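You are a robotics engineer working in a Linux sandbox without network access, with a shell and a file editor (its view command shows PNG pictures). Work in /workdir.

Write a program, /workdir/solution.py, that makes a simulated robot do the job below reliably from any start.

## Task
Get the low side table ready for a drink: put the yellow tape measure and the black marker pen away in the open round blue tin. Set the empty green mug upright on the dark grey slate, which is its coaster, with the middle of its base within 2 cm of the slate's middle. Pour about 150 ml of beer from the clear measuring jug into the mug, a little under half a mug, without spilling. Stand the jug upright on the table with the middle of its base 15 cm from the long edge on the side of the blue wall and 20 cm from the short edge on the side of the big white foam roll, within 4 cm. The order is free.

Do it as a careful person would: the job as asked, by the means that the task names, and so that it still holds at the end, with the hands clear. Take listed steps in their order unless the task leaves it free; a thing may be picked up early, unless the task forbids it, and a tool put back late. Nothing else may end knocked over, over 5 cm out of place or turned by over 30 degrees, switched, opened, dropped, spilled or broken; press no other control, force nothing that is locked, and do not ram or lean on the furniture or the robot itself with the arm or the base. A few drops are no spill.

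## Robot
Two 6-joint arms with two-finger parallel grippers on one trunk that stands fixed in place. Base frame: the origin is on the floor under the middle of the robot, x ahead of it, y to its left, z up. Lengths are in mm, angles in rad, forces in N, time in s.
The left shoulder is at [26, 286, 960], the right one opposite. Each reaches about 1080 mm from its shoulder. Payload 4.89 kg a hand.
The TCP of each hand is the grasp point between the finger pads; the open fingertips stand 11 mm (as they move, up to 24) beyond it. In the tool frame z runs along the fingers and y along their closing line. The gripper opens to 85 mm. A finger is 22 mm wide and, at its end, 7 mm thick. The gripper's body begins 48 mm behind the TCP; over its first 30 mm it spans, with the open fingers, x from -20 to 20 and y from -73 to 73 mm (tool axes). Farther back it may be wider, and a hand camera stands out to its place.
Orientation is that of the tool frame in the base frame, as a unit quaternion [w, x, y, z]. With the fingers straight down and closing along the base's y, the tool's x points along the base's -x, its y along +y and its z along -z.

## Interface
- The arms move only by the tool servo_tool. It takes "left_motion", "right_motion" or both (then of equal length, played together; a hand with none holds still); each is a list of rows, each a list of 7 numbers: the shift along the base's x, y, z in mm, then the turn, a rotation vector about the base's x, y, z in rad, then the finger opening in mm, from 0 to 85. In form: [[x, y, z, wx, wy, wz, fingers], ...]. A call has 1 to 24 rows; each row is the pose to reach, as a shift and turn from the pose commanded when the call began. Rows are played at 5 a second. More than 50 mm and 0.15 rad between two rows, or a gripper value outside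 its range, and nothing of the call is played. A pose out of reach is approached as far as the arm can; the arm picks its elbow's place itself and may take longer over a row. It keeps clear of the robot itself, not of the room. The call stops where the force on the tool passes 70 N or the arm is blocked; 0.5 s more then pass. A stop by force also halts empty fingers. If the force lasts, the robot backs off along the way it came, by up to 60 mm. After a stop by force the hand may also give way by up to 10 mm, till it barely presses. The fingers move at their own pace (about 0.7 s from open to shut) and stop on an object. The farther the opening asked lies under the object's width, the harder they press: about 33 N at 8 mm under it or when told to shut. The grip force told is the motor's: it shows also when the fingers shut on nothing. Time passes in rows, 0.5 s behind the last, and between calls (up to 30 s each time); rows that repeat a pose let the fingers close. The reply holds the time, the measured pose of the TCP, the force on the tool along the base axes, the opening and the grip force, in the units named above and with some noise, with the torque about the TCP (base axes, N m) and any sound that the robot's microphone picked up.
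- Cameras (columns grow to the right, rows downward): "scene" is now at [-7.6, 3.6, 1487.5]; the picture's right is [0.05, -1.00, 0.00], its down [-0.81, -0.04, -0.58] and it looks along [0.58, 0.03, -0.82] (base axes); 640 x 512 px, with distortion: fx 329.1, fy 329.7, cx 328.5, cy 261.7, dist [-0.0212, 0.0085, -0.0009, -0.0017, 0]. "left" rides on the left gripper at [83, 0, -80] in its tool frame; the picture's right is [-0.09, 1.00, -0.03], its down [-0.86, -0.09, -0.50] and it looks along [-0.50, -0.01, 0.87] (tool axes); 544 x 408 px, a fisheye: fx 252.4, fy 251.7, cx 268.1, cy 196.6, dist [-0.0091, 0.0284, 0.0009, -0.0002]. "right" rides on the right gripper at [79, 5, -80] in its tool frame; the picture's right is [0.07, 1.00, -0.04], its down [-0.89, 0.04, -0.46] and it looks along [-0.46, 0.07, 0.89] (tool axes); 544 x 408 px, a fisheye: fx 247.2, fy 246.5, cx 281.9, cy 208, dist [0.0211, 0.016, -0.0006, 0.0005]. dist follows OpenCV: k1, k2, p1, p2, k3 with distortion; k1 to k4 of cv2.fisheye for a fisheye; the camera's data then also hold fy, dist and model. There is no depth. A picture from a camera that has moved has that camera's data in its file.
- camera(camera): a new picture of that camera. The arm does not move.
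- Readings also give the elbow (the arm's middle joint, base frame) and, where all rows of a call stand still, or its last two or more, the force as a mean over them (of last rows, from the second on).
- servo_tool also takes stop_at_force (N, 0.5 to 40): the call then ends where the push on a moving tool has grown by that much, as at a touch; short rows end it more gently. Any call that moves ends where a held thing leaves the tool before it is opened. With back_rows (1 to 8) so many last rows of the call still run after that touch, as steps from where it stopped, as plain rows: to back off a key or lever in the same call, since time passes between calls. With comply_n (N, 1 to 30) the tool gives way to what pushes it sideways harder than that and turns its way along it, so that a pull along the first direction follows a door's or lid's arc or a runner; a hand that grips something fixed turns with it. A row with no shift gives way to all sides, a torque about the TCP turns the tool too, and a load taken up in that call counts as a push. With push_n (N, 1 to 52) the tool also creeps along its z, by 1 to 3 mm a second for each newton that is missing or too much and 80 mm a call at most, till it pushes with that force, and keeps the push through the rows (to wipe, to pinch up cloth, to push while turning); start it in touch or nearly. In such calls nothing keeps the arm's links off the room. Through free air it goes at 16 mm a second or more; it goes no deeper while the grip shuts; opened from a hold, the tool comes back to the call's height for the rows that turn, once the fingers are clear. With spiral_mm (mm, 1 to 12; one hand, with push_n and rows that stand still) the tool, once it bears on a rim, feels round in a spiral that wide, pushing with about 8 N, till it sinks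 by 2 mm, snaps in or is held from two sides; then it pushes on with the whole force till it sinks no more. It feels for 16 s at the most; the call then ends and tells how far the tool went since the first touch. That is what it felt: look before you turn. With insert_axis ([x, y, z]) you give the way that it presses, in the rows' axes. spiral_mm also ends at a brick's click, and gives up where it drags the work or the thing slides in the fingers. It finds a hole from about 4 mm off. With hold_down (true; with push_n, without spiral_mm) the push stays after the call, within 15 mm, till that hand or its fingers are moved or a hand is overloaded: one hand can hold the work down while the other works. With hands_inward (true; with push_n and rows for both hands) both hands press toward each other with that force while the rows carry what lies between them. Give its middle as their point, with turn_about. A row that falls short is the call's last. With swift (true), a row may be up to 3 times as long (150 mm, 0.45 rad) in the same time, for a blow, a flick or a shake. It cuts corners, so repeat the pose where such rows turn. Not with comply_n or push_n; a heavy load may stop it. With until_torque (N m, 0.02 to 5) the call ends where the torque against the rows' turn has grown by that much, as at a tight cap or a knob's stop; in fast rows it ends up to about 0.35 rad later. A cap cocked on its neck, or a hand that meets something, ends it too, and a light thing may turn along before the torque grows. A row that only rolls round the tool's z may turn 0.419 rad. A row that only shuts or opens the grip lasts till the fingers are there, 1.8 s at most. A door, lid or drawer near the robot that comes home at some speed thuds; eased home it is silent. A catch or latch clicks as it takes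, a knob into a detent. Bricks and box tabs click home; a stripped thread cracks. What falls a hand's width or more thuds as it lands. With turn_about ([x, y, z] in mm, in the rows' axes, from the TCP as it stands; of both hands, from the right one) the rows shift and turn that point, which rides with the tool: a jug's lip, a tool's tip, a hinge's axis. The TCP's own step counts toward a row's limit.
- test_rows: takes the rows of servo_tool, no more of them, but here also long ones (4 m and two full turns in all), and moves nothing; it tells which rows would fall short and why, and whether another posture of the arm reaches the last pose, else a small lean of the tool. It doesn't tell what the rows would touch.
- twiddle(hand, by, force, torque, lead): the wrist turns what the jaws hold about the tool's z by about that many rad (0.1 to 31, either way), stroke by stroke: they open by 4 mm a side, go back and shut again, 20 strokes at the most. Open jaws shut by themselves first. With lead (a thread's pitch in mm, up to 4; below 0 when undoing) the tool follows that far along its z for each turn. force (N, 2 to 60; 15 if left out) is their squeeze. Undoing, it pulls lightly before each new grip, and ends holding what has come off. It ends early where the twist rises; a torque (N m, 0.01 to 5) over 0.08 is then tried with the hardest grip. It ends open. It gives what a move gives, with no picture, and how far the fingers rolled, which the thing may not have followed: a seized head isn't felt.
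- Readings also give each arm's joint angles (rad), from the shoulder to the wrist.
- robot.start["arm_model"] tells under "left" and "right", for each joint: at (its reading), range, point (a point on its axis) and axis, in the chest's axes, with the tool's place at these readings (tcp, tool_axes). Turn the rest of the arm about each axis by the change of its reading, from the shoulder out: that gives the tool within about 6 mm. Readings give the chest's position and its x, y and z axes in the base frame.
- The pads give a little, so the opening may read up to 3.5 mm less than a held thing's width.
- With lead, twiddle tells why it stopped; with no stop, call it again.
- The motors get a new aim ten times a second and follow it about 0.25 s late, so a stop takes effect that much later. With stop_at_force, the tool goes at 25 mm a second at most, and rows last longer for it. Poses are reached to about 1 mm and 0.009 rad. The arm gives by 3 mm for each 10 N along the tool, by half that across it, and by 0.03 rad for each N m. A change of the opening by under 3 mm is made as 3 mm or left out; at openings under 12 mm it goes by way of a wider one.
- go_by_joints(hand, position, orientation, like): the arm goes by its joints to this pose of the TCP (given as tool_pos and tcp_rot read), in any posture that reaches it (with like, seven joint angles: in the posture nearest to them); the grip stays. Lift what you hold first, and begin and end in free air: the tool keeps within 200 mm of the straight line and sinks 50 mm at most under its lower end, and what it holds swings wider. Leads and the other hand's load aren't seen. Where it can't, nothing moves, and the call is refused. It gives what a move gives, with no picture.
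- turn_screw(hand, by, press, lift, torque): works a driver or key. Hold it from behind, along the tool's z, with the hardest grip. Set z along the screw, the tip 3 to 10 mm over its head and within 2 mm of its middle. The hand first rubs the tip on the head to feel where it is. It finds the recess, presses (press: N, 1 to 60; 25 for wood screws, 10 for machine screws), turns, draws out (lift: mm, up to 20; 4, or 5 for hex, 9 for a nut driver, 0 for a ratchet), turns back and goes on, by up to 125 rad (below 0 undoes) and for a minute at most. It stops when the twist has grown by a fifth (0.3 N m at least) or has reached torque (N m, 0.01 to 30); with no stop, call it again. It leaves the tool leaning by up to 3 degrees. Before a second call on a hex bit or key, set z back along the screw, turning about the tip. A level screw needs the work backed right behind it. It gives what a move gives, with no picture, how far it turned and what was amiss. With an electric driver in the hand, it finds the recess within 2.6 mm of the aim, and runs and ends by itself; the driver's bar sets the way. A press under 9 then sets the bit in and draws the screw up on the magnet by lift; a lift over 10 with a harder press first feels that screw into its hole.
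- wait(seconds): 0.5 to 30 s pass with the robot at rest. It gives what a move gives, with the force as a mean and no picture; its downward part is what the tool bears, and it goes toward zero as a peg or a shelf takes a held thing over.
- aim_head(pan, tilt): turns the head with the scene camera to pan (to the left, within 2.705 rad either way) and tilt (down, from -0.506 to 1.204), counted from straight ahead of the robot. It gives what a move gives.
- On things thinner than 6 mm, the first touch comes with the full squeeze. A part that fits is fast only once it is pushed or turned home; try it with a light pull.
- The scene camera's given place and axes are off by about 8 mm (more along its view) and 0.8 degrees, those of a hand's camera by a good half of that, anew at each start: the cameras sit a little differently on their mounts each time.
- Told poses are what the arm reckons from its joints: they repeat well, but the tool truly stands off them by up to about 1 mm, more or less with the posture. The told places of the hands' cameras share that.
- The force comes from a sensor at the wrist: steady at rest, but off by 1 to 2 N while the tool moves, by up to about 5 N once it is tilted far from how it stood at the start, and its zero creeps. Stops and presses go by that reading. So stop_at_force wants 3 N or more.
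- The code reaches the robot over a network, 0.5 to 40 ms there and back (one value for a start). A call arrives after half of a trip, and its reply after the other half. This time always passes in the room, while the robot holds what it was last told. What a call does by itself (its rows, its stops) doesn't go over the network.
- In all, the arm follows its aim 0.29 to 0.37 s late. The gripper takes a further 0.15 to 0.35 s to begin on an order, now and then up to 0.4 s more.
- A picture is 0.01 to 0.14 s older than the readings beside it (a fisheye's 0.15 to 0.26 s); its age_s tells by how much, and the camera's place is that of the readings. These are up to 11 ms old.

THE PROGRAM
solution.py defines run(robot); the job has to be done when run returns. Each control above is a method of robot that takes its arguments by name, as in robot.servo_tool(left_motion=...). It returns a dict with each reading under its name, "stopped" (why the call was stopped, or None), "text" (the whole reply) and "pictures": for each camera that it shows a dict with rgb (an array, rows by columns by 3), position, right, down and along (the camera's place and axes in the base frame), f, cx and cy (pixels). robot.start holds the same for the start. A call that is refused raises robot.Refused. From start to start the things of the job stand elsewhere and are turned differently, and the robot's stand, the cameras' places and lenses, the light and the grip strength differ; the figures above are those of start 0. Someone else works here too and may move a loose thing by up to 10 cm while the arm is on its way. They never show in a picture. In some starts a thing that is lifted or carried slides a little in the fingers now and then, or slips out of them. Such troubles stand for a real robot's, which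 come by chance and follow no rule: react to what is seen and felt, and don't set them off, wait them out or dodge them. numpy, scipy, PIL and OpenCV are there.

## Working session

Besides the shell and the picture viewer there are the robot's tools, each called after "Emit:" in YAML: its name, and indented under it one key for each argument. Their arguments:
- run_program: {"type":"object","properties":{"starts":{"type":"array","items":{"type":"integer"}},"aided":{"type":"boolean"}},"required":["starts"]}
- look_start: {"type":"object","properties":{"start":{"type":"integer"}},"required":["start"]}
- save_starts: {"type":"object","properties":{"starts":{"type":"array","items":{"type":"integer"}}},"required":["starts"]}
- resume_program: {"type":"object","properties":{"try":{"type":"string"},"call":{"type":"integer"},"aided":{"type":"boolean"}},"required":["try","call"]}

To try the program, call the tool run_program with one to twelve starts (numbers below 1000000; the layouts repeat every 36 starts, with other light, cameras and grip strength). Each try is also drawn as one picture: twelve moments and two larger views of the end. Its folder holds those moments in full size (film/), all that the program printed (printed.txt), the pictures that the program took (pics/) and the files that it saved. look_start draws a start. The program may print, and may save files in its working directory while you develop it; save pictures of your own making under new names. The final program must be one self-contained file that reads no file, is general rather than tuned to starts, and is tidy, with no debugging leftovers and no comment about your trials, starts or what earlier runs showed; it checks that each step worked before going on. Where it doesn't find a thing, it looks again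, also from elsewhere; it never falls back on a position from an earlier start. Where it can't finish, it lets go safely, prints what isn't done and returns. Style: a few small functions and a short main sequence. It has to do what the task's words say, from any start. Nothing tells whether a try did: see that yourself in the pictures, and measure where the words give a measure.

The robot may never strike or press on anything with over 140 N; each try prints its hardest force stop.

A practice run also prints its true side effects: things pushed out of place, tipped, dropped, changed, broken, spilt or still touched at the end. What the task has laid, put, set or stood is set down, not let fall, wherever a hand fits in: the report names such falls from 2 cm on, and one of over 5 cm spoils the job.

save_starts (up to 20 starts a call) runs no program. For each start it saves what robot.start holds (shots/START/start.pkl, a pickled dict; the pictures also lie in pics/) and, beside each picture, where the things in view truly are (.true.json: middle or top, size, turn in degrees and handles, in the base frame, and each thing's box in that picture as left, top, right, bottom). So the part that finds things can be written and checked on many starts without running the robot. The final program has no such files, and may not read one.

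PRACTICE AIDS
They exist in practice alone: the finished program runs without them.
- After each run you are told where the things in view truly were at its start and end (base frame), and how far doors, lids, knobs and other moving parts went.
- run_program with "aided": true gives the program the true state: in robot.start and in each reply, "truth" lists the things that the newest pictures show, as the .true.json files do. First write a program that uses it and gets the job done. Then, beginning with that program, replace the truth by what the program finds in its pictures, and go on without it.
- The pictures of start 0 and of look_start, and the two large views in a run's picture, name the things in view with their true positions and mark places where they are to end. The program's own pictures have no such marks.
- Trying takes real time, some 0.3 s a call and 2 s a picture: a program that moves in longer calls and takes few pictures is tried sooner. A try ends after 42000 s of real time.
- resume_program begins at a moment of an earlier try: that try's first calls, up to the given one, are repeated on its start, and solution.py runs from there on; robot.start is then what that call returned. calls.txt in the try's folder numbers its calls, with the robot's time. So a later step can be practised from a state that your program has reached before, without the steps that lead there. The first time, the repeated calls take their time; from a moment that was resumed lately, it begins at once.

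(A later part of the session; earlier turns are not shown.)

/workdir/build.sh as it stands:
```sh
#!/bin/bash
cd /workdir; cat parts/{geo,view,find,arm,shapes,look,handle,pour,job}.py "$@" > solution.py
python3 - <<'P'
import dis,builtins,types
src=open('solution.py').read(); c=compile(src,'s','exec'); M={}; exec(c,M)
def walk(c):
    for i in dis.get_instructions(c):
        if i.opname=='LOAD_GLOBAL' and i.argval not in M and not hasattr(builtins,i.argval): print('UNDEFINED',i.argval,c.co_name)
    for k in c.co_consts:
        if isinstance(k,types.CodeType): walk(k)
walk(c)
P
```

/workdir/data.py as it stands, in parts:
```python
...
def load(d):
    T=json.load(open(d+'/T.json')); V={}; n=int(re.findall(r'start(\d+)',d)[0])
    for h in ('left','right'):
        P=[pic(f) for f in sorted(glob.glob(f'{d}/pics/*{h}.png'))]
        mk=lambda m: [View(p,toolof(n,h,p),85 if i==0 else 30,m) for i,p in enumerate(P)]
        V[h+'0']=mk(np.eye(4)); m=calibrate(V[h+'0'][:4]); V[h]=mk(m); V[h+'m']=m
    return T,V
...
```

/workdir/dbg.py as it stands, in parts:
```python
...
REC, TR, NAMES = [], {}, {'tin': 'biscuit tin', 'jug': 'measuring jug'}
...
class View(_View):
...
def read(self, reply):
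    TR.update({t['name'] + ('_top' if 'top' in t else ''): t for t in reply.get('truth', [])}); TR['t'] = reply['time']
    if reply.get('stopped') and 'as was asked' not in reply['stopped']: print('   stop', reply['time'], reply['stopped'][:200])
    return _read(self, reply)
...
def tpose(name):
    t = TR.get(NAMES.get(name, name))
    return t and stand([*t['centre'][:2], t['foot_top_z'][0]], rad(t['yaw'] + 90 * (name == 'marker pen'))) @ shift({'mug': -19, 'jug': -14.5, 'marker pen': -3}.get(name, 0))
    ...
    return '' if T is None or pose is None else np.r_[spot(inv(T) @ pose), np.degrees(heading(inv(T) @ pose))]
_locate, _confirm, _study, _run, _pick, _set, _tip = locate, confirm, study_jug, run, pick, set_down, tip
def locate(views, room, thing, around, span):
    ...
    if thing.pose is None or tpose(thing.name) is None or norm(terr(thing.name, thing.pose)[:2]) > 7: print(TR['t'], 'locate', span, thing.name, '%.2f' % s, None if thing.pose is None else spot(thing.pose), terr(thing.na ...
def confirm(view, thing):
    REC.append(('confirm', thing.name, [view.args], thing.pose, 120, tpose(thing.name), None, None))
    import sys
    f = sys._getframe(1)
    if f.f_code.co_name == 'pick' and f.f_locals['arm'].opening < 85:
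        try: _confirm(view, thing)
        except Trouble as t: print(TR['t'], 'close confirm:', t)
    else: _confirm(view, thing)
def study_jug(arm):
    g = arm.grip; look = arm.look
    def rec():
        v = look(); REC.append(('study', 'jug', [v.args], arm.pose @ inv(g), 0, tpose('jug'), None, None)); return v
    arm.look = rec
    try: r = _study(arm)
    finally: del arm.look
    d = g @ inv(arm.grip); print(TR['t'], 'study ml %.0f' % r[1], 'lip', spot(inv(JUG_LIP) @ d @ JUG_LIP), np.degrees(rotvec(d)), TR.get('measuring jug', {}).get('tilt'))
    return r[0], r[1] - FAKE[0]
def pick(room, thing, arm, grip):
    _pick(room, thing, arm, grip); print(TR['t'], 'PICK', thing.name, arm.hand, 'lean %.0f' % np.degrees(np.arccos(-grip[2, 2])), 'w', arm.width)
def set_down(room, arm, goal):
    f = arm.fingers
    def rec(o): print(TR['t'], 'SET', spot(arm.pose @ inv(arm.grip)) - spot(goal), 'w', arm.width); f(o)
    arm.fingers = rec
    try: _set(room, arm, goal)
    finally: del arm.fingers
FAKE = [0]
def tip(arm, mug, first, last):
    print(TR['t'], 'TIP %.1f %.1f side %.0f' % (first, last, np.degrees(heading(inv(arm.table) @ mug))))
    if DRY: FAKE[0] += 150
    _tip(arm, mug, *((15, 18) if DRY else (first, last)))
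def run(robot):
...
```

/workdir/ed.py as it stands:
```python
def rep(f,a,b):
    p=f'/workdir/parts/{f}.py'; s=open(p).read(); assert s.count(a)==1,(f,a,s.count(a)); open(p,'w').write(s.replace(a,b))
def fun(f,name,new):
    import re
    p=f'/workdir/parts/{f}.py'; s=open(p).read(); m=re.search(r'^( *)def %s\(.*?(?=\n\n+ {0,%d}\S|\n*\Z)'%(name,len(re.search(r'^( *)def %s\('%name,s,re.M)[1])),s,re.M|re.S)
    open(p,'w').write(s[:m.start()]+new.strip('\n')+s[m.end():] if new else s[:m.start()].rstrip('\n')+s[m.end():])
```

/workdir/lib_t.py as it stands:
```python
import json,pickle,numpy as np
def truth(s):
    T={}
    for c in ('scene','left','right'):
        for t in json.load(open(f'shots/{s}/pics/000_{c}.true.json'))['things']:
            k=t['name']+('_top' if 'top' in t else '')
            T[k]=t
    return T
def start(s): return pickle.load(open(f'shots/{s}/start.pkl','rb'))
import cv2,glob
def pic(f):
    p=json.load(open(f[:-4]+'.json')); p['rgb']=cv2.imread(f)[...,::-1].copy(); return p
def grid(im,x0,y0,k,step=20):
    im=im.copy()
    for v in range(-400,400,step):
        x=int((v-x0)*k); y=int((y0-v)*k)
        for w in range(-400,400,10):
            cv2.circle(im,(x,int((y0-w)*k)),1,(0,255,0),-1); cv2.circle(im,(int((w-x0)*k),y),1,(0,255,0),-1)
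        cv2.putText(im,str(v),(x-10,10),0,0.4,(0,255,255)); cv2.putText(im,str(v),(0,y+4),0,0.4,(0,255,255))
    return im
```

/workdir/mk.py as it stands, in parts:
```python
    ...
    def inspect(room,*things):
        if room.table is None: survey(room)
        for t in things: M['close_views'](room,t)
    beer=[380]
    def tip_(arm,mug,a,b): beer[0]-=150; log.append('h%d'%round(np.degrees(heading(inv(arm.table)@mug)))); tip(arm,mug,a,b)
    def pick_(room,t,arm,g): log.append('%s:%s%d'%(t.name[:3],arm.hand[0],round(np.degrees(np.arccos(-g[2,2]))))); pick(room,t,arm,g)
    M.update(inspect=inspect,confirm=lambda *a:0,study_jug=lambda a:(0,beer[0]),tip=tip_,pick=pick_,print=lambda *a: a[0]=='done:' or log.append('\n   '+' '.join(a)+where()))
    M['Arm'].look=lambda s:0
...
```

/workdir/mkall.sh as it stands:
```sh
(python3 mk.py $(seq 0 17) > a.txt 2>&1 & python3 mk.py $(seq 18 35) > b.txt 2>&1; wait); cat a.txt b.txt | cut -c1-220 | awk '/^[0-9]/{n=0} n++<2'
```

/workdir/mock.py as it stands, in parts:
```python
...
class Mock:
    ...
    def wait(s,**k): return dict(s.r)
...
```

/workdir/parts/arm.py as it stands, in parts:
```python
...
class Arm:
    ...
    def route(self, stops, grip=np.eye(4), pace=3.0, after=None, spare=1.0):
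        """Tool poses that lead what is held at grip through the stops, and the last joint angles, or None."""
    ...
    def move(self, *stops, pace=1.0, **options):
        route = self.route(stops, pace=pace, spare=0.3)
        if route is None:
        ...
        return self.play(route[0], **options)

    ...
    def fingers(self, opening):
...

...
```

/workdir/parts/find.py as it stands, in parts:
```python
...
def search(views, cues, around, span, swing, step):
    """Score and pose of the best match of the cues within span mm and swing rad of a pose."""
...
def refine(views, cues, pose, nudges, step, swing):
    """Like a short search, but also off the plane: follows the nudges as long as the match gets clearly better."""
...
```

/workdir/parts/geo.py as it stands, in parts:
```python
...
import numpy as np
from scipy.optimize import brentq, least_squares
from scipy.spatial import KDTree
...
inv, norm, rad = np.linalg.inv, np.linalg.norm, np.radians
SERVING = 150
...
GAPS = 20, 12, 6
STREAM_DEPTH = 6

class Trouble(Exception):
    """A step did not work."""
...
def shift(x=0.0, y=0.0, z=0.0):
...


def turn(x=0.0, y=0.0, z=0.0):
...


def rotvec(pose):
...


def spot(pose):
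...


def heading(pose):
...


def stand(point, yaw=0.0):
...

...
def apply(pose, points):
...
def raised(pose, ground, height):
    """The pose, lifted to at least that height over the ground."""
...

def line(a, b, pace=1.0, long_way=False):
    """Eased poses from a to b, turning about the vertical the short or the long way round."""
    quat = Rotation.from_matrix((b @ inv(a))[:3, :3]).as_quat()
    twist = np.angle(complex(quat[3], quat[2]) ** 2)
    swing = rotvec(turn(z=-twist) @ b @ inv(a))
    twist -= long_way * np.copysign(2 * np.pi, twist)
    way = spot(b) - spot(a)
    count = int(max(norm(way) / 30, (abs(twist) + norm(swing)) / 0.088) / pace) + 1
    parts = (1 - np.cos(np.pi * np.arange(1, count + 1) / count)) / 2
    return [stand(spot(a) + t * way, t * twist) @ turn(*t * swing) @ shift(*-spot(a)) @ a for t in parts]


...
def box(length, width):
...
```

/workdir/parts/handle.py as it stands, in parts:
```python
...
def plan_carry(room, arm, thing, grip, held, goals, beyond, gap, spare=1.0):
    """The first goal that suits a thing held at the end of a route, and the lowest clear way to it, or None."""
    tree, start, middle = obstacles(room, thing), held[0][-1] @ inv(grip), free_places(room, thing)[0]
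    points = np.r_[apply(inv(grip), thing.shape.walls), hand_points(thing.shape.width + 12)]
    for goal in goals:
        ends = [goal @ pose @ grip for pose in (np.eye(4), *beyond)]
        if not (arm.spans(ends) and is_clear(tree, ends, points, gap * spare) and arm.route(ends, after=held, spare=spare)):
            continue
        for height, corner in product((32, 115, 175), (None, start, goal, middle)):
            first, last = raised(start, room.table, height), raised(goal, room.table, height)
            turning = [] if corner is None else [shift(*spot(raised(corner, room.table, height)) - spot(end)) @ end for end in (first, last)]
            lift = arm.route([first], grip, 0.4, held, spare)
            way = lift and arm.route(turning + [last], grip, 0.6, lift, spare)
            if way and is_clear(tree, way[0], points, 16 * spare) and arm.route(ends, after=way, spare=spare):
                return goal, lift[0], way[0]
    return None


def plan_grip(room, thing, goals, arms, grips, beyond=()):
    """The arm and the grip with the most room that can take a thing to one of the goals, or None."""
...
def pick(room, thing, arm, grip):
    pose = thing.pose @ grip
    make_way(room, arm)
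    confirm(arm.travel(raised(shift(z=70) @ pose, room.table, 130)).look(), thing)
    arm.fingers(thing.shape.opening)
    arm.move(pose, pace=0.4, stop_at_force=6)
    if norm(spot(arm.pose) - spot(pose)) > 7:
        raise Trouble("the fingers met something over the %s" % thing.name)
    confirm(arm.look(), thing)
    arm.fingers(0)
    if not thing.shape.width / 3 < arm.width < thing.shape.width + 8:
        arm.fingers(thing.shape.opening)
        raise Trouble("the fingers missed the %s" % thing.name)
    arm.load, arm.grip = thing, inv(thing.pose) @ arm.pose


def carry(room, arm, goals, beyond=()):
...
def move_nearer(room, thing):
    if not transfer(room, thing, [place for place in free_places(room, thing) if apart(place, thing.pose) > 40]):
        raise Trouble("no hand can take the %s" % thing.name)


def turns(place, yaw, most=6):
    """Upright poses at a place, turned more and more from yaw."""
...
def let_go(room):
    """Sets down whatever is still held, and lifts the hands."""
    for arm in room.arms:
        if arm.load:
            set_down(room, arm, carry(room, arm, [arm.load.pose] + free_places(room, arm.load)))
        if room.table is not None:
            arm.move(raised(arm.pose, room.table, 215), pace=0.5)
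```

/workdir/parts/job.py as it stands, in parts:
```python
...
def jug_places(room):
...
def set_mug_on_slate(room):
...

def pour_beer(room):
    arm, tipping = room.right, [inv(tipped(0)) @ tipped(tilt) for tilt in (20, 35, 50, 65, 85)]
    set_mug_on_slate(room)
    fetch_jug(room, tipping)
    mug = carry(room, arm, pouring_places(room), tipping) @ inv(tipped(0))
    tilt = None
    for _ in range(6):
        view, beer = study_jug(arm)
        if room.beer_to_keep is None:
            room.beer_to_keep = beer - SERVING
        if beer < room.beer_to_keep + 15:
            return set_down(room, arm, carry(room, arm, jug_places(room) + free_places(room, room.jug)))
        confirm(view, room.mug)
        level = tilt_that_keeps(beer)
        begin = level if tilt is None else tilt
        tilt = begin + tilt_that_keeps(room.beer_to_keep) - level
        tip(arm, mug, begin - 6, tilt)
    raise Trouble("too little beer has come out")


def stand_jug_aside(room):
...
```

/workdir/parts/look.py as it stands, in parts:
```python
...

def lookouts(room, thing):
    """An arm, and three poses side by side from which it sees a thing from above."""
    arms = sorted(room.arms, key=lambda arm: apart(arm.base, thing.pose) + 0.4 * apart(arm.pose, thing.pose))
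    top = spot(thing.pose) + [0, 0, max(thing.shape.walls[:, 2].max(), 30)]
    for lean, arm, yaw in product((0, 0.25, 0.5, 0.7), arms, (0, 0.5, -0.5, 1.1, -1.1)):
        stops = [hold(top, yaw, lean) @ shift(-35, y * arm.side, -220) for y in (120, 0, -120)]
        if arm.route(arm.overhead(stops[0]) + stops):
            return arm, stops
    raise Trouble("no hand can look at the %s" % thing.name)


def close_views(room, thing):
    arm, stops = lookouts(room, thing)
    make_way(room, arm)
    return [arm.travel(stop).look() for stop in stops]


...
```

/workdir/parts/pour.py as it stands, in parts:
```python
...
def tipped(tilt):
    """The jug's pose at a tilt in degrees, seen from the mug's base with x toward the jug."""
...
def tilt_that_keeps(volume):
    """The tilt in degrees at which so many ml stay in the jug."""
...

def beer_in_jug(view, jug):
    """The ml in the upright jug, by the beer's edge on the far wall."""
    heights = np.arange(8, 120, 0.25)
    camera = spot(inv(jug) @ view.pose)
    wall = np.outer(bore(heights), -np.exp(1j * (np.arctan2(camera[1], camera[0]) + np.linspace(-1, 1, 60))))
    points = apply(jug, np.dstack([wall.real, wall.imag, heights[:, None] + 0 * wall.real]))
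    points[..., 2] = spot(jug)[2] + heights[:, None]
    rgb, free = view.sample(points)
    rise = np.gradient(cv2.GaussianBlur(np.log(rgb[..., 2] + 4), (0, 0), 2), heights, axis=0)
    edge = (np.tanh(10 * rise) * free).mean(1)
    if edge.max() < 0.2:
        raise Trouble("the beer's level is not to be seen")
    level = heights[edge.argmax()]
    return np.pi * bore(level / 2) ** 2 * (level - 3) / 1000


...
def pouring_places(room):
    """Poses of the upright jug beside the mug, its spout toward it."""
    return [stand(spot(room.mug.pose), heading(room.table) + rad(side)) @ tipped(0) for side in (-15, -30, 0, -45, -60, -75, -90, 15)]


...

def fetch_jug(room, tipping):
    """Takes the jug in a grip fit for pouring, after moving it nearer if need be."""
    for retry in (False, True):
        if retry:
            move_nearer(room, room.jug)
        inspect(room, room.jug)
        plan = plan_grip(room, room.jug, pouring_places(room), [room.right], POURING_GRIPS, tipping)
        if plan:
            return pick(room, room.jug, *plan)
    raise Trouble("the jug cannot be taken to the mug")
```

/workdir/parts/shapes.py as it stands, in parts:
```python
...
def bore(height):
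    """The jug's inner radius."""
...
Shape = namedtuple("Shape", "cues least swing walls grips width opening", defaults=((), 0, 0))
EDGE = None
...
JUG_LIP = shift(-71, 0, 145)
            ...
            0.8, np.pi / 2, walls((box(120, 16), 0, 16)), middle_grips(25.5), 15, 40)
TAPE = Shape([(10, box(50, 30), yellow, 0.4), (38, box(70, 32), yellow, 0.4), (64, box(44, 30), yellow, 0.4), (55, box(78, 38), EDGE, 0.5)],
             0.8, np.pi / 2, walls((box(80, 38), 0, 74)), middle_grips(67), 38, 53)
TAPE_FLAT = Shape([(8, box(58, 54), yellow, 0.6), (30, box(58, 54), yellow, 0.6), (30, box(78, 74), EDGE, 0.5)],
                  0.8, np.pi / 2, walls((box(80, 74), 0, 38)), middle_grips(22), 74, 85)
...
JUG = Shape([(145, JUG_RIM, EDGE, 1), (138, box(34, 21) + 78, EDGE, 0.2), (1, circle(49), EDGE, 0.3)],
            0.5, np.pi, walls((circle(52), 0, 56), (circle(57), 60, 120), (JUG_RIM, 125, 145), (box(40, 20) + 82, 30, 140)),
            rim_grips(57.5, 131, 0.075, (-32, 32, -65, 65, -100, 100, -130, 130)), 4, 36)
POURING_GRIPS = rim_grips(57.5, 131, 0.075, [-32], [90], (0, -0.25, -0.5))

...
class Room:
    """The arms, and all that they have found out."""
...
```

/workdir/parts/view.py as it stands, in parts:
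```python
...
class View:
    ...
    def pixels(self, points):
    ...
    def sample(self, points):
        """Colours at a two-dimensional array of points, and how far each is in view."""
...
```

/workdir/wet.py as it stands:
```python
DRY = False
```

```bash
cd /workdir && python3 - <<'P'
from ed import *
fun('look','confirm','''
def confirm(view, thing):
    """Makes sure that a thing's outline, or else the whole thing, still matches best where it was found."""
    for cues in (thing.shape.cues[:1], thing.shape.cues):
        here, _ = search([view], cues, thing.pose, 4, min(thing.shape.swing, 0.1), 2)
        anywhere, _ = search([view], cues, thing.pose, 120, thing.shape.swing, 2)
        if here > max(0.86 * anywhere, 0.22):
            return view
    raise Trouble("the %s has been moved" % thing.name)
''')
rep('shapes','''TAPE = Shape([(10, box(50, 30), yellow, 0.4), (38, box(70, 32), yellow, 0.4), (64, box(44, 30), yellow, 0.4), (55, box(78, 38), EDGE, 0.5)],''','''TAPE = Shape([(55, box(78, 38), EDGE, 0.5), (10, box(50, 30), yellow, 0.4), (38, box(70, 32), yellow, 0.4),
              (64, box(44, 30), yellow, 0.4)],''')
rep('shapes','''[(8, box(58, 54), yellow, 0.6), (30, box(58, 54), yellow, 0.6), (30, box(78, 74), EDGE, 0.5)]''','''[(30, box(78, 74), EDGE, 0.5), (8, box(58, 54), yellow, 0.6), (30, box(58, 54), yellow, 0.6)]''')
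rep('shapes','[-32], [90], (0, -0.25, -0.5))','[-32], [90], [0])')
rep('look','def lookouts(room, thing):','def lookouts(room, thing, distance):')
rep('look','shift(-35, y * arm.side, -220)','shift(0.16 * distance - 70, y * arm.side, -distance)')
rep('look','''def close_views(room, thing):
    arm, stops = lookouts(room, thing)''','''def close_views(room, thing, distance=220):
    arm, stops = lookouts(room, thing, distance)''')
rep('handle','''def pick(room, thing, arm, grip):
''','''def pick(room, thing, arm, grip):
    """Grips a thing; returns the last picture of it standing."""
''')
rep('handle','''    confirm(arm.look(), thing)
    arm.fingers(0)''','''    view = confirm(arm.look(), thing)
    arm.fingers(0)''')
rep('handle','''inv(thing.pose) @ arm.pose
''','''inv(thing.pose) @ arm.pose
    return view
''')
fun('handle','free_places','''
def free_places(room):
    """Poses on the table that are easy to reach."""
    places = [room.table @ shift(x, y) for y in (-200, -120, -270, 0, 120) for x in (-60, -150, 30)]
    return [pose for place in places for pose in turns(place, -0.8)]
''')
rep('handle','free_places(room, thing)[0]','free_places(room)[0]')
rep('handle','in free_places(room, thing) if','in free_places(room) if')
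rep('handle','free_places(room, arm.load)','free_places(room)')
fun('arm','shoot','''
    def shoot(self, settle=True):
        if settle:
            self.read(self.robot.wait(seconds=0.5))
        return self.robot.camera(camera=self.hand)["pictures"][self.hand], self.pose, self.width
''')
fun('arm','look','''
    def look(self, settle=True):
        return View(*self.shoot(settle), self.mount)
''')
rep('geo','STREAM_DEPTH = 6','STREAM_DEPTH = 9.5')
rep('geo','from scipy.optimize','from scipy.ndimage import map_coordinates\nfrom scipy.optimize')
fun('pour','beer_in_jug','''
def jug_wall(heights, angles, outside=0):
    """Points on the jug's wall, a row for each height."""
    wall = np.outer(bore(heights) + outside, np.exp(1j * angles))
    return np.dstack([wall.real, wall.imag, heights[:, None] + 0 * wall.real])


def beer_level(view, jug):
    """The height of the beer's dull greenish edge on the far wall of the standing jug."""
    heights, camera = np.arange(8, 120, 0.25), spot(inv(jug) @ view.pose)
    rgb, free = view.sample(apply(jug, jug_wall(heights, np.arctan2(-camera[1], -camera[0]) + np.linspace(-0.9, 0.9, 60))))
    rise = np.gradient(cv2.GaussianBlur(np.log(rgb + 4) @ [3, -2, 0], (0, 0), 2), heights, axis=0)
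    edge = (np.tanh(10 * rise) * free).mean(1)
    if edge.max() < 0.25:
        raise Trouble("the beer's level is not to be seen")
    return heights[edge.argmax()]


def beer_in_jug(room):
    """The ml in the standing jug, read from two opposite sides."""
    inspect(room, room.jug)
    views = close_views(room, room.jug, 85)
    _, jug = refine(views, JUG.cues[:1], room.jug.pose, [shift(z=0.7)], 0.7, 0)
    levels = [beer_level(view, jug) for view in views[::2]]
    if np.ptp(levels) > 12:
        raise Trouble("the readings of the beer's level differ")
    level = np.mean(levels)
    return np.pi * bore(level / 2) ** 2 * (level - 3) / 1000
''')
fun('pour','study_jug','''
def red_print(view, blur):
    """A function that tells how much red print a picture shows around points."""
    r, g, _ = cv2.split(view.rgb + 4)
    marks = cv2.morphologyEx(np.log(r / g), cv2.MORPH_TOPHAT, np.ones((11, 11)))
    marks = cv2.GaussianBlur(np.clip(6 * marks - 0.7, 0, 1), (0, 0), blur)
    return lambda points: map_coordinates(marks.T, view.pixels(points).T, order=1).ravel()


def follow_slide(arm, standing):
    """Sees how the jug sits in the fingers, by matching its red scale with the picture of it standing."""
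    view, scale = arm.look(settle=False), jug_wall(np.arange(20, 132, 2), rad(np.arange(-118, -56, 2)), 2)

    def grip(x):
        return arm.grip @ shift(*x[:3] * (4, 1.5, 4)) @ turn(*rad(x[3:] * (1, 3, 1.5)))

    x = np.zeros(6)
    for blur in (12, 6, 3, 1.5):
        then, now = red_print(standing, blur)(apply(arm.load.pose, scale)), red_print(view, blur)
        fit = least_squares(lambda x: np.r_[now(apply(arm.pose @ inv(grip(x)), scale)) - then, 0.1 * x], x, ftol=1e-3)
        x = fit.x
    if norm(fit.fun) >= 0.65 * norm(then):
        raise Trouble("the jug's scale is not to be seen")
    arm.grip = grip(x)
    if spot(arm.grip)[2] > 146 or abs(arm.grip[2, 0]) > 0.2:
        raise Trouble("the jug has slid too far in the fingers")
''')
fun('pour','tip','''
def tip(arm, standing, mug, first, last):
    """Tips the jug steadily from the first tilt to the last, making up for slides, and quickly back against dribbling."""
    def play(tilts):
        arm.play([mug @ tipped(tilt) @ arm.grip for tilt in tilts])

    try:
        for tilts in (first * ease(15), np.arange(last - 3, first, -0.8)[::-1], last - np.array([2, 1, 0, 0, 0])):
            follow_slide(arm, standing)
            play(tilts)
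    finally:
        reached = np.degrees(norm(rotvec(inv(mug) @ arm.pose @ inv(arm.grip))))
        play(reached * (1 - np.sin(np.linspace(0, np.pi / 2, int(reached / 4.5) + 4)[1:])))
    follow_slide(arm, standing)
''')
fun('pour','fetch_jug','''
def fetch_jug(room):
    """Brings the jug to the mug; returns the picture of it standing and the mug's pose with x toward it."""
    tipping = [inv(tipped(0)) @ tipped(tilt) for tilt in (20, 35, 50, 65, 85)]
    for retry in (False, True):
        if retry:
            move_nearer(room, room.jug)
            inspect(room, room.jug)
        plan = plan_grip(room, room.jug, pouring_places(room), [room.right], POURING_GRIPS, tipping)
        if plan:
            standing = pick(room, room.jug, *plan)
            return standing, carry(room, room.right, pouring_places(room), tipping) @ inv(tipped(0))
    raise Trouble("the jug cannot be taken to the mug")
''')
rep('geo','''    parts = (1 - np.cos(np.pi * np.arange(1, count + 1) / count)) / 2
''','')
rep('geo','@ a for t in parts]','@ a for t in ease(count)]')
rep('geo','''def line(''','''def ease(count):
    """So many steps up to 1, beginning and ending slowly."""
    return (1 - np.cos(np.pi * np.arange(1, count + 1) / count)) / 2


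def line(''')
fun('job','pour_beer','''
def pour_beer(room):
    """Pours, stands the jug down to read how much has gone, and tops up if that is too little."""
    set_mug_on_slate(room)
    arm, farther = room.right, 0
    for top_up in range(4):
        beer = beer_in_jug(room)
        if room.beer_to_keep is None:
            room.beer_to_keep = beer - SERVING
        if beer < room.beer_to_keep + 18:
            return
        first, last = tilt_that_keeps(beer), tilt_that_keeps(room.beer_to_keep)
        if top_up:
            farther += min(0.6 * (last - first), 2)
        standing, mug = fetch_jug(room)
        confirm(arm.look(), room.mug)
        tip(arm, standing, mug, first + farther - 8, last + farther)
        set_down(room, arm, carry(room, arm, jug_places(room) + free_places(room)))
    raise Trouble("too little beer has come out")
''')
s=open('dbg.py').read()
a=s.index('def confirm('); b=s.index('def set_down(')
s=s[:a]+'''def confirm(view, thing):
    REC.append(('confirm', thing.name, [view.args], thing.pose, 120, tpose(thing.name), None, None))
    return _confirm(view, thing)
def follow_slide(arm, standing):
    g = arm.grip; look = arm.look
    def rec(settle):
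        v = look(settle); REC.append(('study', 'jug', [v.args], arm.pose @ inv(g), 0, tpose('jug'), tpose('mug'), None)); return v
    arm.look = rec
    try: _follow(arm, standing)
    finally:
        del arm.look
        d = g @ inv(arm.grip); print(TR['t'], 'slide', spot(inv(JUG_LIP) @ d @ JUG_LIP), np.degrees(rotvec(d)), 'tilt %.1f' % np.degrees(np.arccos((arm.pose @ inv(arm.grip))[2, 2])), TR.get('measuring jug', {}).get('tilt'))
_level, _beer = beer_level, beer_in_jug
def beer_level(view, jug):
    REC.append(('level', 'jug', [view.args], jug, 0, tpose('jug'), None, None)); l = _level(view, jug); print('level', l, end=' '); return l
def beer_in_jug(room):
    b = _beer(room); print('ml %.0f' % b, 'dz %.1f' % (REC[-1][3][2, 3] - room.table[2, 3])); return b - FAKE[0]
def pick(room, thing, arm, grip):
    v = _pick(room, thing, arm, grip); print(TR['t'], 'PICK', thing.name, arm.hand, 'lean %.0f' % np.degrees(np.arccos(-grip[2, 2])), 'w', arm.width, end='; '); return v
'''+s[b:]
s=s.replace('_study, _run','_follow, _run').replace('study_jug, run','follow_slide, run').replace('tip(arm, mug','tip(arm, standing, mug').replace('(15, 18)','(15, 22)')
open('dbg.py','w').write(s)
s=open('mk.py').read()
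s=s.replace('def tip_(arm,mug,a,b)','def tip_(arm,st,mug,a,b)').replace('; tip(arm,mug,a,b)','; tip(arm,st,mug,a,b)').replace('study_jug=lambda a:(0,beer[0])',"follow_slide=lambda *a:0,beer_in_jug=lambda r:(inspect(r,r.jug),close_views(r,r.jug,85),beer[0])[2]")
open('mk.py','w').write(s)
P
./build.sh dbg.py wet.py; time bash mkall.sh
```

```text
0 3s cpu, sim 358s mug:r0 mar:l0 tap:l17 jug:r4 h-60
1 6s cpu, sim 338s mug:r0 mar:l17 tap:l0 jug:r4 h-60
2 8s cpu, sim 334s mug:r0 mar:l0 tap:r29 jug:r4 h-30
3 5s cpu, sim 350s mug:r0 mar:l0 tap:l0 jug:r4 h-15
4 5s cpu, sim 343s mug:r0 mar:l0 tap:l0 jug:r4 h-60
5 5s cpu, sim 341s mug:r0 mar:l0 tap:l0 jug:r4 h-30
6 6s cpu, sim 352s mug:r0 mar:l0 tap:l0 jug:r4 h-15
7 7s cpu, sim 352s mug:r0 mar:l0 tap:l0 jug:r4 h-15
8 5s cpu, sim 358s mug:r0 mar:l0 tap:l0 jug:r15 jug:r4 h-15
9 7s cpu, sim 337s mug:r0 mar:l0 tap:l0 jug:r4 h-60
10 7s cpu, sim 372s mug:r0 mar:l0 tap:l0 jug:r4 jug:r4 h-15
11 7s cpu, sim 347s mug:r0 mar:l0 tap:l0 jug:r4 h-15
12 5s cpu, sim 365s mug:r0 mar:l0 tap:l0 jug:r4 h-60
13 5s cpu, sim 378s mug:r0 mar:l0 tap:l0 jug:r4 h-30
14 7s cpu, sim 372s mug:r0 mar:l0 tap:l0 jug:r4 h-30
15 6s cpu, sim 352s mug:r0 mar:l0 tap:l0 jug:r4 h-15
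16 6s cpu, sim 337s mug:r0 mar:l0 tap:l0 jug:r4 h-15
17 6s cpu, sim 338s mug:r0 mar:l0 tap:l29 jug:r4 h-30
18 3s cpu, sim 373s mug:r0 mar:l0 tap:l17 jug:r4 jug:r4 h-15
19 7s cpu, sim 335s mug:r0 mar:l0 tap:l0 jug:r4 h-15
20 6s cpu, sim 350s mug:r0 mar:l0 tap:l0 jug:r4 h-15
21 7s cpu, sim 330s mug:r0 mar:l0 tap:l0 jug:r4 h-30
22 6s cpu, sim 349s mug:r0 mar:l0 tap:l40 jug:r4 h-75
23 4s cpu, sim 351s mug:r0 mar:l0 tap:l0 jug:r4 h-15
24 6s cpu, sim 362s mug:r0 mar:l0 tap:l0 jug:r4 h-30
25 6s cpu, sim 349s mug:r0 mar:l0 tap:l0 jug:r4 h-15
26 4s cpu, sim 348s mug:r0 mar:l0 tap:l0 jug:r4 h-75
27 7s cpu, sim 346s mug:r0 mar:l0 tap:l0 jug:r4 h-75
28 6s cpu, sim 336s mug:r0 mar:l0 tap:l0 jug:r4 h-15
29 6s cpu, sim 377s mug:r0 mar:l0 tap:l0 jug:r4 h-15
30 7s cpu, sim 386s mug:r0 mar:l0 tap:l0 jug:r4 jug:r4 h-15
31 7s cpu, sim 362s mug:r0 mar:l0 tap:l0 jug:r4 h-60
32 6s cpu, sim 346s mug:r0 mar:l0 tap:l0 jug:r4 h-60
33 6s cpu, sim 336s mug:r0 mar:r17 tap:l17 jug:r4 h-15
34 9s cpu, sim 527s mug:l0 mar:l0 tap:l0 jug:r4 
   pour_beer: the jug cannot be taken to the mug @attempt:877>pour_beer:861 jug:r4 
35 8s cpu, sim 356s mug:r0 mar:l0 tap:l0 jug:r4 h-15
real	1m48.849s
user	3m34.768s
sys	0m0.151s
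```

```bash
cd /workdir && cat > t.py <<'P'
from rec import *
from mock import Mock
def tp(T,n,z):
    t=T.get(n) or T[n+'_top']; return stand([*t.get('centre',t.get('top'))[:2],z],rad(t['yaw']))
for n in range(36):
    T=truth(n); z=T['low side table_top']['top'][2]; m=Mock(n,globals()); room=Room(m); a=room.right
    a.move(a.rest); room.table=a.table=tp(T,'low side table_top',z)@shift(-2,5); room.mug.pose=tp(T,'slate',z+9)
    g=POURING_GRIPS[0]; out=[]
    for side in range(-120,61,15):
        mug=stand(spot(room.mug.pose), heading(room.table) + rad(side)); best_=-1
        for k in range(1,8):
            tl=(0,20,35,50,65,75,85)[:k]
            if a.route([raised(mug@tipped(0)@g,room.table,300)]+[mug@tipped(t)@g for t in tl]): best_=tl[-1]
        out.append('%3d'%best_)
    print(n,spot(room.mug.pose),*out)
P
python3 t.py
```

```text
0 [557. -26. 450.]  85  85  85  85  75  65  75  85  85  85  85  85  85
1 [516.  46. 441.]  75  85  85  85  85  65  75  85  85  85  85  85  85
2 [631. -70. 454.]  75  85  85  85  65  65  85  85  85  85  85  85  85
3 [563.  62. 457.]  65  75  85  85  75  65  75  85  85  85  85  85  85
4 [552.  14. 456.]  75  85  85  85  85  65  75  85  85  85  85  85  85
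5 [578.  -2. 456.]  75  85  85  85  75  65  85  85  85  85  85  85  85
6 [545.  32. 458.]  75  85  85  85  75  65  75  85  85  85  85  85  85
7 [594.  31. 458.]  75  75  85  85  65  75  85  85  85  85  85  85  85
8 [596.  39. 443.]  65  75  75  85  75  65  75  85  85  85  85  -1  -1
9 [534. -43. 455.]  85  85  85  85  85  65  75  85  85  85  75  85  85
10 [624. 114. 441.]  50  65  65  75  75  65  85  85  -1  -1  -1  -1  -1
11 [569.  23. 455.]  75  75  85  85  75  65  75  85  85  85  85  85  85
12 [550.  87. 446.]  65  65  75  85  85  65  75  85  85  85  85  85  -1
13 [654.  39. 446.]  65  65  75  85  65  65  85  85  85  -1  -1  -1  -1
14 [571. -40. 450.]  85  85  85  85  75  65  75  85  85  85  85  85  85
15 [565.  57. 450.]  65  75  85  85  75  65  75  85  85  85  85  85  85
16 [479.  25. 451.]  85  85  85  85  85  75  65  85  85  85  85  85  85
17 [637.   0. 449.]  65  75  75  85  75  65  75  85  85  85  -1  -1  -1
18 [562. -35. 455.]  85  85  85  85  75  65  75  85  85  85  85  85  85
19 [493. -11. 458.]  85  85  85  85  75  65  75  85  85  75  75  85  85
20 [564. 131. 453.]  65  65  75  85  75  65  75  85  85  -1  -1  -1  -1
21 [571. -53. 453.]  85  85  85  85  75  65  85  85  85  85  85  85  85
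22 [581.  57. 449.]  65  75  85  85  75  65  75  85  85  85  85  -1  -1
23 [500.  55. 450.]  75  85  85  85  75  65  75  85  85  85  85  85  85
24 [617.  46. 441.]  65  65  75  85  75  65  75  85  85  85  -1  -1  -1
25 [528.  26. 447.]  75  85  85  85  75  65  75  85  85  85  85  85  85
26 [612.  13. 439.]  65  75  85  85  75  65  75  85  85  85  85  -1  -1
27 [568. -13. 457.]  75  85  85  85  75  65  75  85  85  85  85  85  85
28 [492. -91. 441.]  -1  85  85  85  75  65  75  85  75  75  75  75  85
29 [587.  83. 453.]  65  65  75  85  75  65  85  85  85  85  -1  -1  -1
30 [601. -36. 449.]  75  85  85  85  75  65  85  85  85  85  85  85  85
31 [543.  95. 451.]  65  75  75  85  85  65  75  85  85  85  85  -1  -1
32 [555. 119. 456.]  65  65  75  85  75  65  75  85  85  85  -1  -1  -1
33 [ 608. -122.  457.]  85  85  85  85  65  75  85  85  85  85  85  85  85
34 [573. 164. 454.]  50  50  65  75  75  65  75  85  -1  -1  -1  -1  -1
35 [464.  65. 442.]  85  85  85  85  75  65  75  85  85  85  85  85  85
```

```bash
cd /workdir && python3 - <<'P'
from ed import *
rep('pour','def fetch_jug(room):','def fetch_jug(room, last):')
rep('pour','(20, 35, 50, 65, 85)]','np.linspace(20, last + 8, 5)]')
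rep('pour','(-15, -30, 0, -45, -60, -75, -90, 15)','(-15, 0, -25, -75, -60, -35, -90, 15)')
rep('job','fetch_jug(room)','fetch_jug(room, last)')
P
./build.sh dbg.py wet.py; time bash mkall.sh | cut -d' ' -f1,6- | paste - - -
```

```text
0 mug:r0 mar:l0 tap:l17 jug:r4 h-25	1 mug:r0 mar:l17 tap:l0 jug:r4 h-75	2 mug:r0 mar:l0 tap:r29 jug:r4 h-25
3 mug:r0 mar:l0 tap:l0 jug:r4 h-15	4 mug:r0 mar:l0 tap:l0 jug:r4 h-25	5 mug:r0 mar:l0 tap:l0 jug:r4 h-25
6 mug:r0 mar:l0 tap:l0 jug:r4 h-15	7 mug:r0 mar:l0 tap:l0 jug:r4 h-15	8 mug:r0 mar:l0 tap:l0 jug:r15 jug:r4 h-15
9 mug:r0 mar:l0 tap:l0 jug:r4 h-25	10 mug:r0 mar:l0 tap:l0 jug:r4 jug:r4 h-15	11 mug:r0 mar:l0 tap:l0 jug:r4 h-15
12 mug:r0 mar:l0 tap:l0 jug:r4 h-75	13 mug:r0 mar:l0 tap:l0 jug:r4 h-75	14 mug:r0 mar:l0 tap:l0 jug:r4 h-25
15 mug:r0 mar:l0 tap:l0 jug:r4 h-15	16 mug:r0 mar:l0 tap:l0 jug:r4 h-15	17 mug:r0 mar:l0 tap:l29 jug:r4 h-75
18 mug:r0 mar:l0 tap:l17 jug:r4 jug:r4 h-15	19 mug:r0 mar:l0 tap:l0 jug:r4 h-15	20 mug:r0 mar:l0 tap:l0 jug:r4 h-25
21 mug:r0 mar:l0 tap:l0 jug:r4 h-25	22 mug:r0 mar:l0 tap:l40 jug:r4 h-25	23 mug:r0 mar:l0 tap:l0 jug:r4 h-15
24 mug:r0 mar:l0 tap:l0 jug:r4 h-25	25 mug:r0 mar:l0 tap:l0 jug:r4 h-15	26 mug:r0 mar:l0 tap:l0 jug:r4 h-25
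27 mug:r0 mar:l0 tap:l0 jug:r4 h-25	28 mug:r0 mar:l0 tap:l0 jug:r4 h-15	29 mug:r0 mar:l0 tap:l0 jug:r4 h-15
30 mug:r0 mar:l0 tap:l0 jug:r4 jug:r4 h-15	31 mug:r0 mar:l0 tap:l0 jug:r4 h-25	32 mug:r0 mar:l0 tap:l0 jug:r4 h-25
33 mug:r0 mar:r17 tap:l17 jug:r4 h-15	34 mug:l0 mar:l0 tap:l0 jug:r4 jug:r4 h-25	35 mug:r0 mar:l0 tap:l0 jug:r4 h-15
real	1m56.904s
user	3m50.265s
sys	0m0.124s
```

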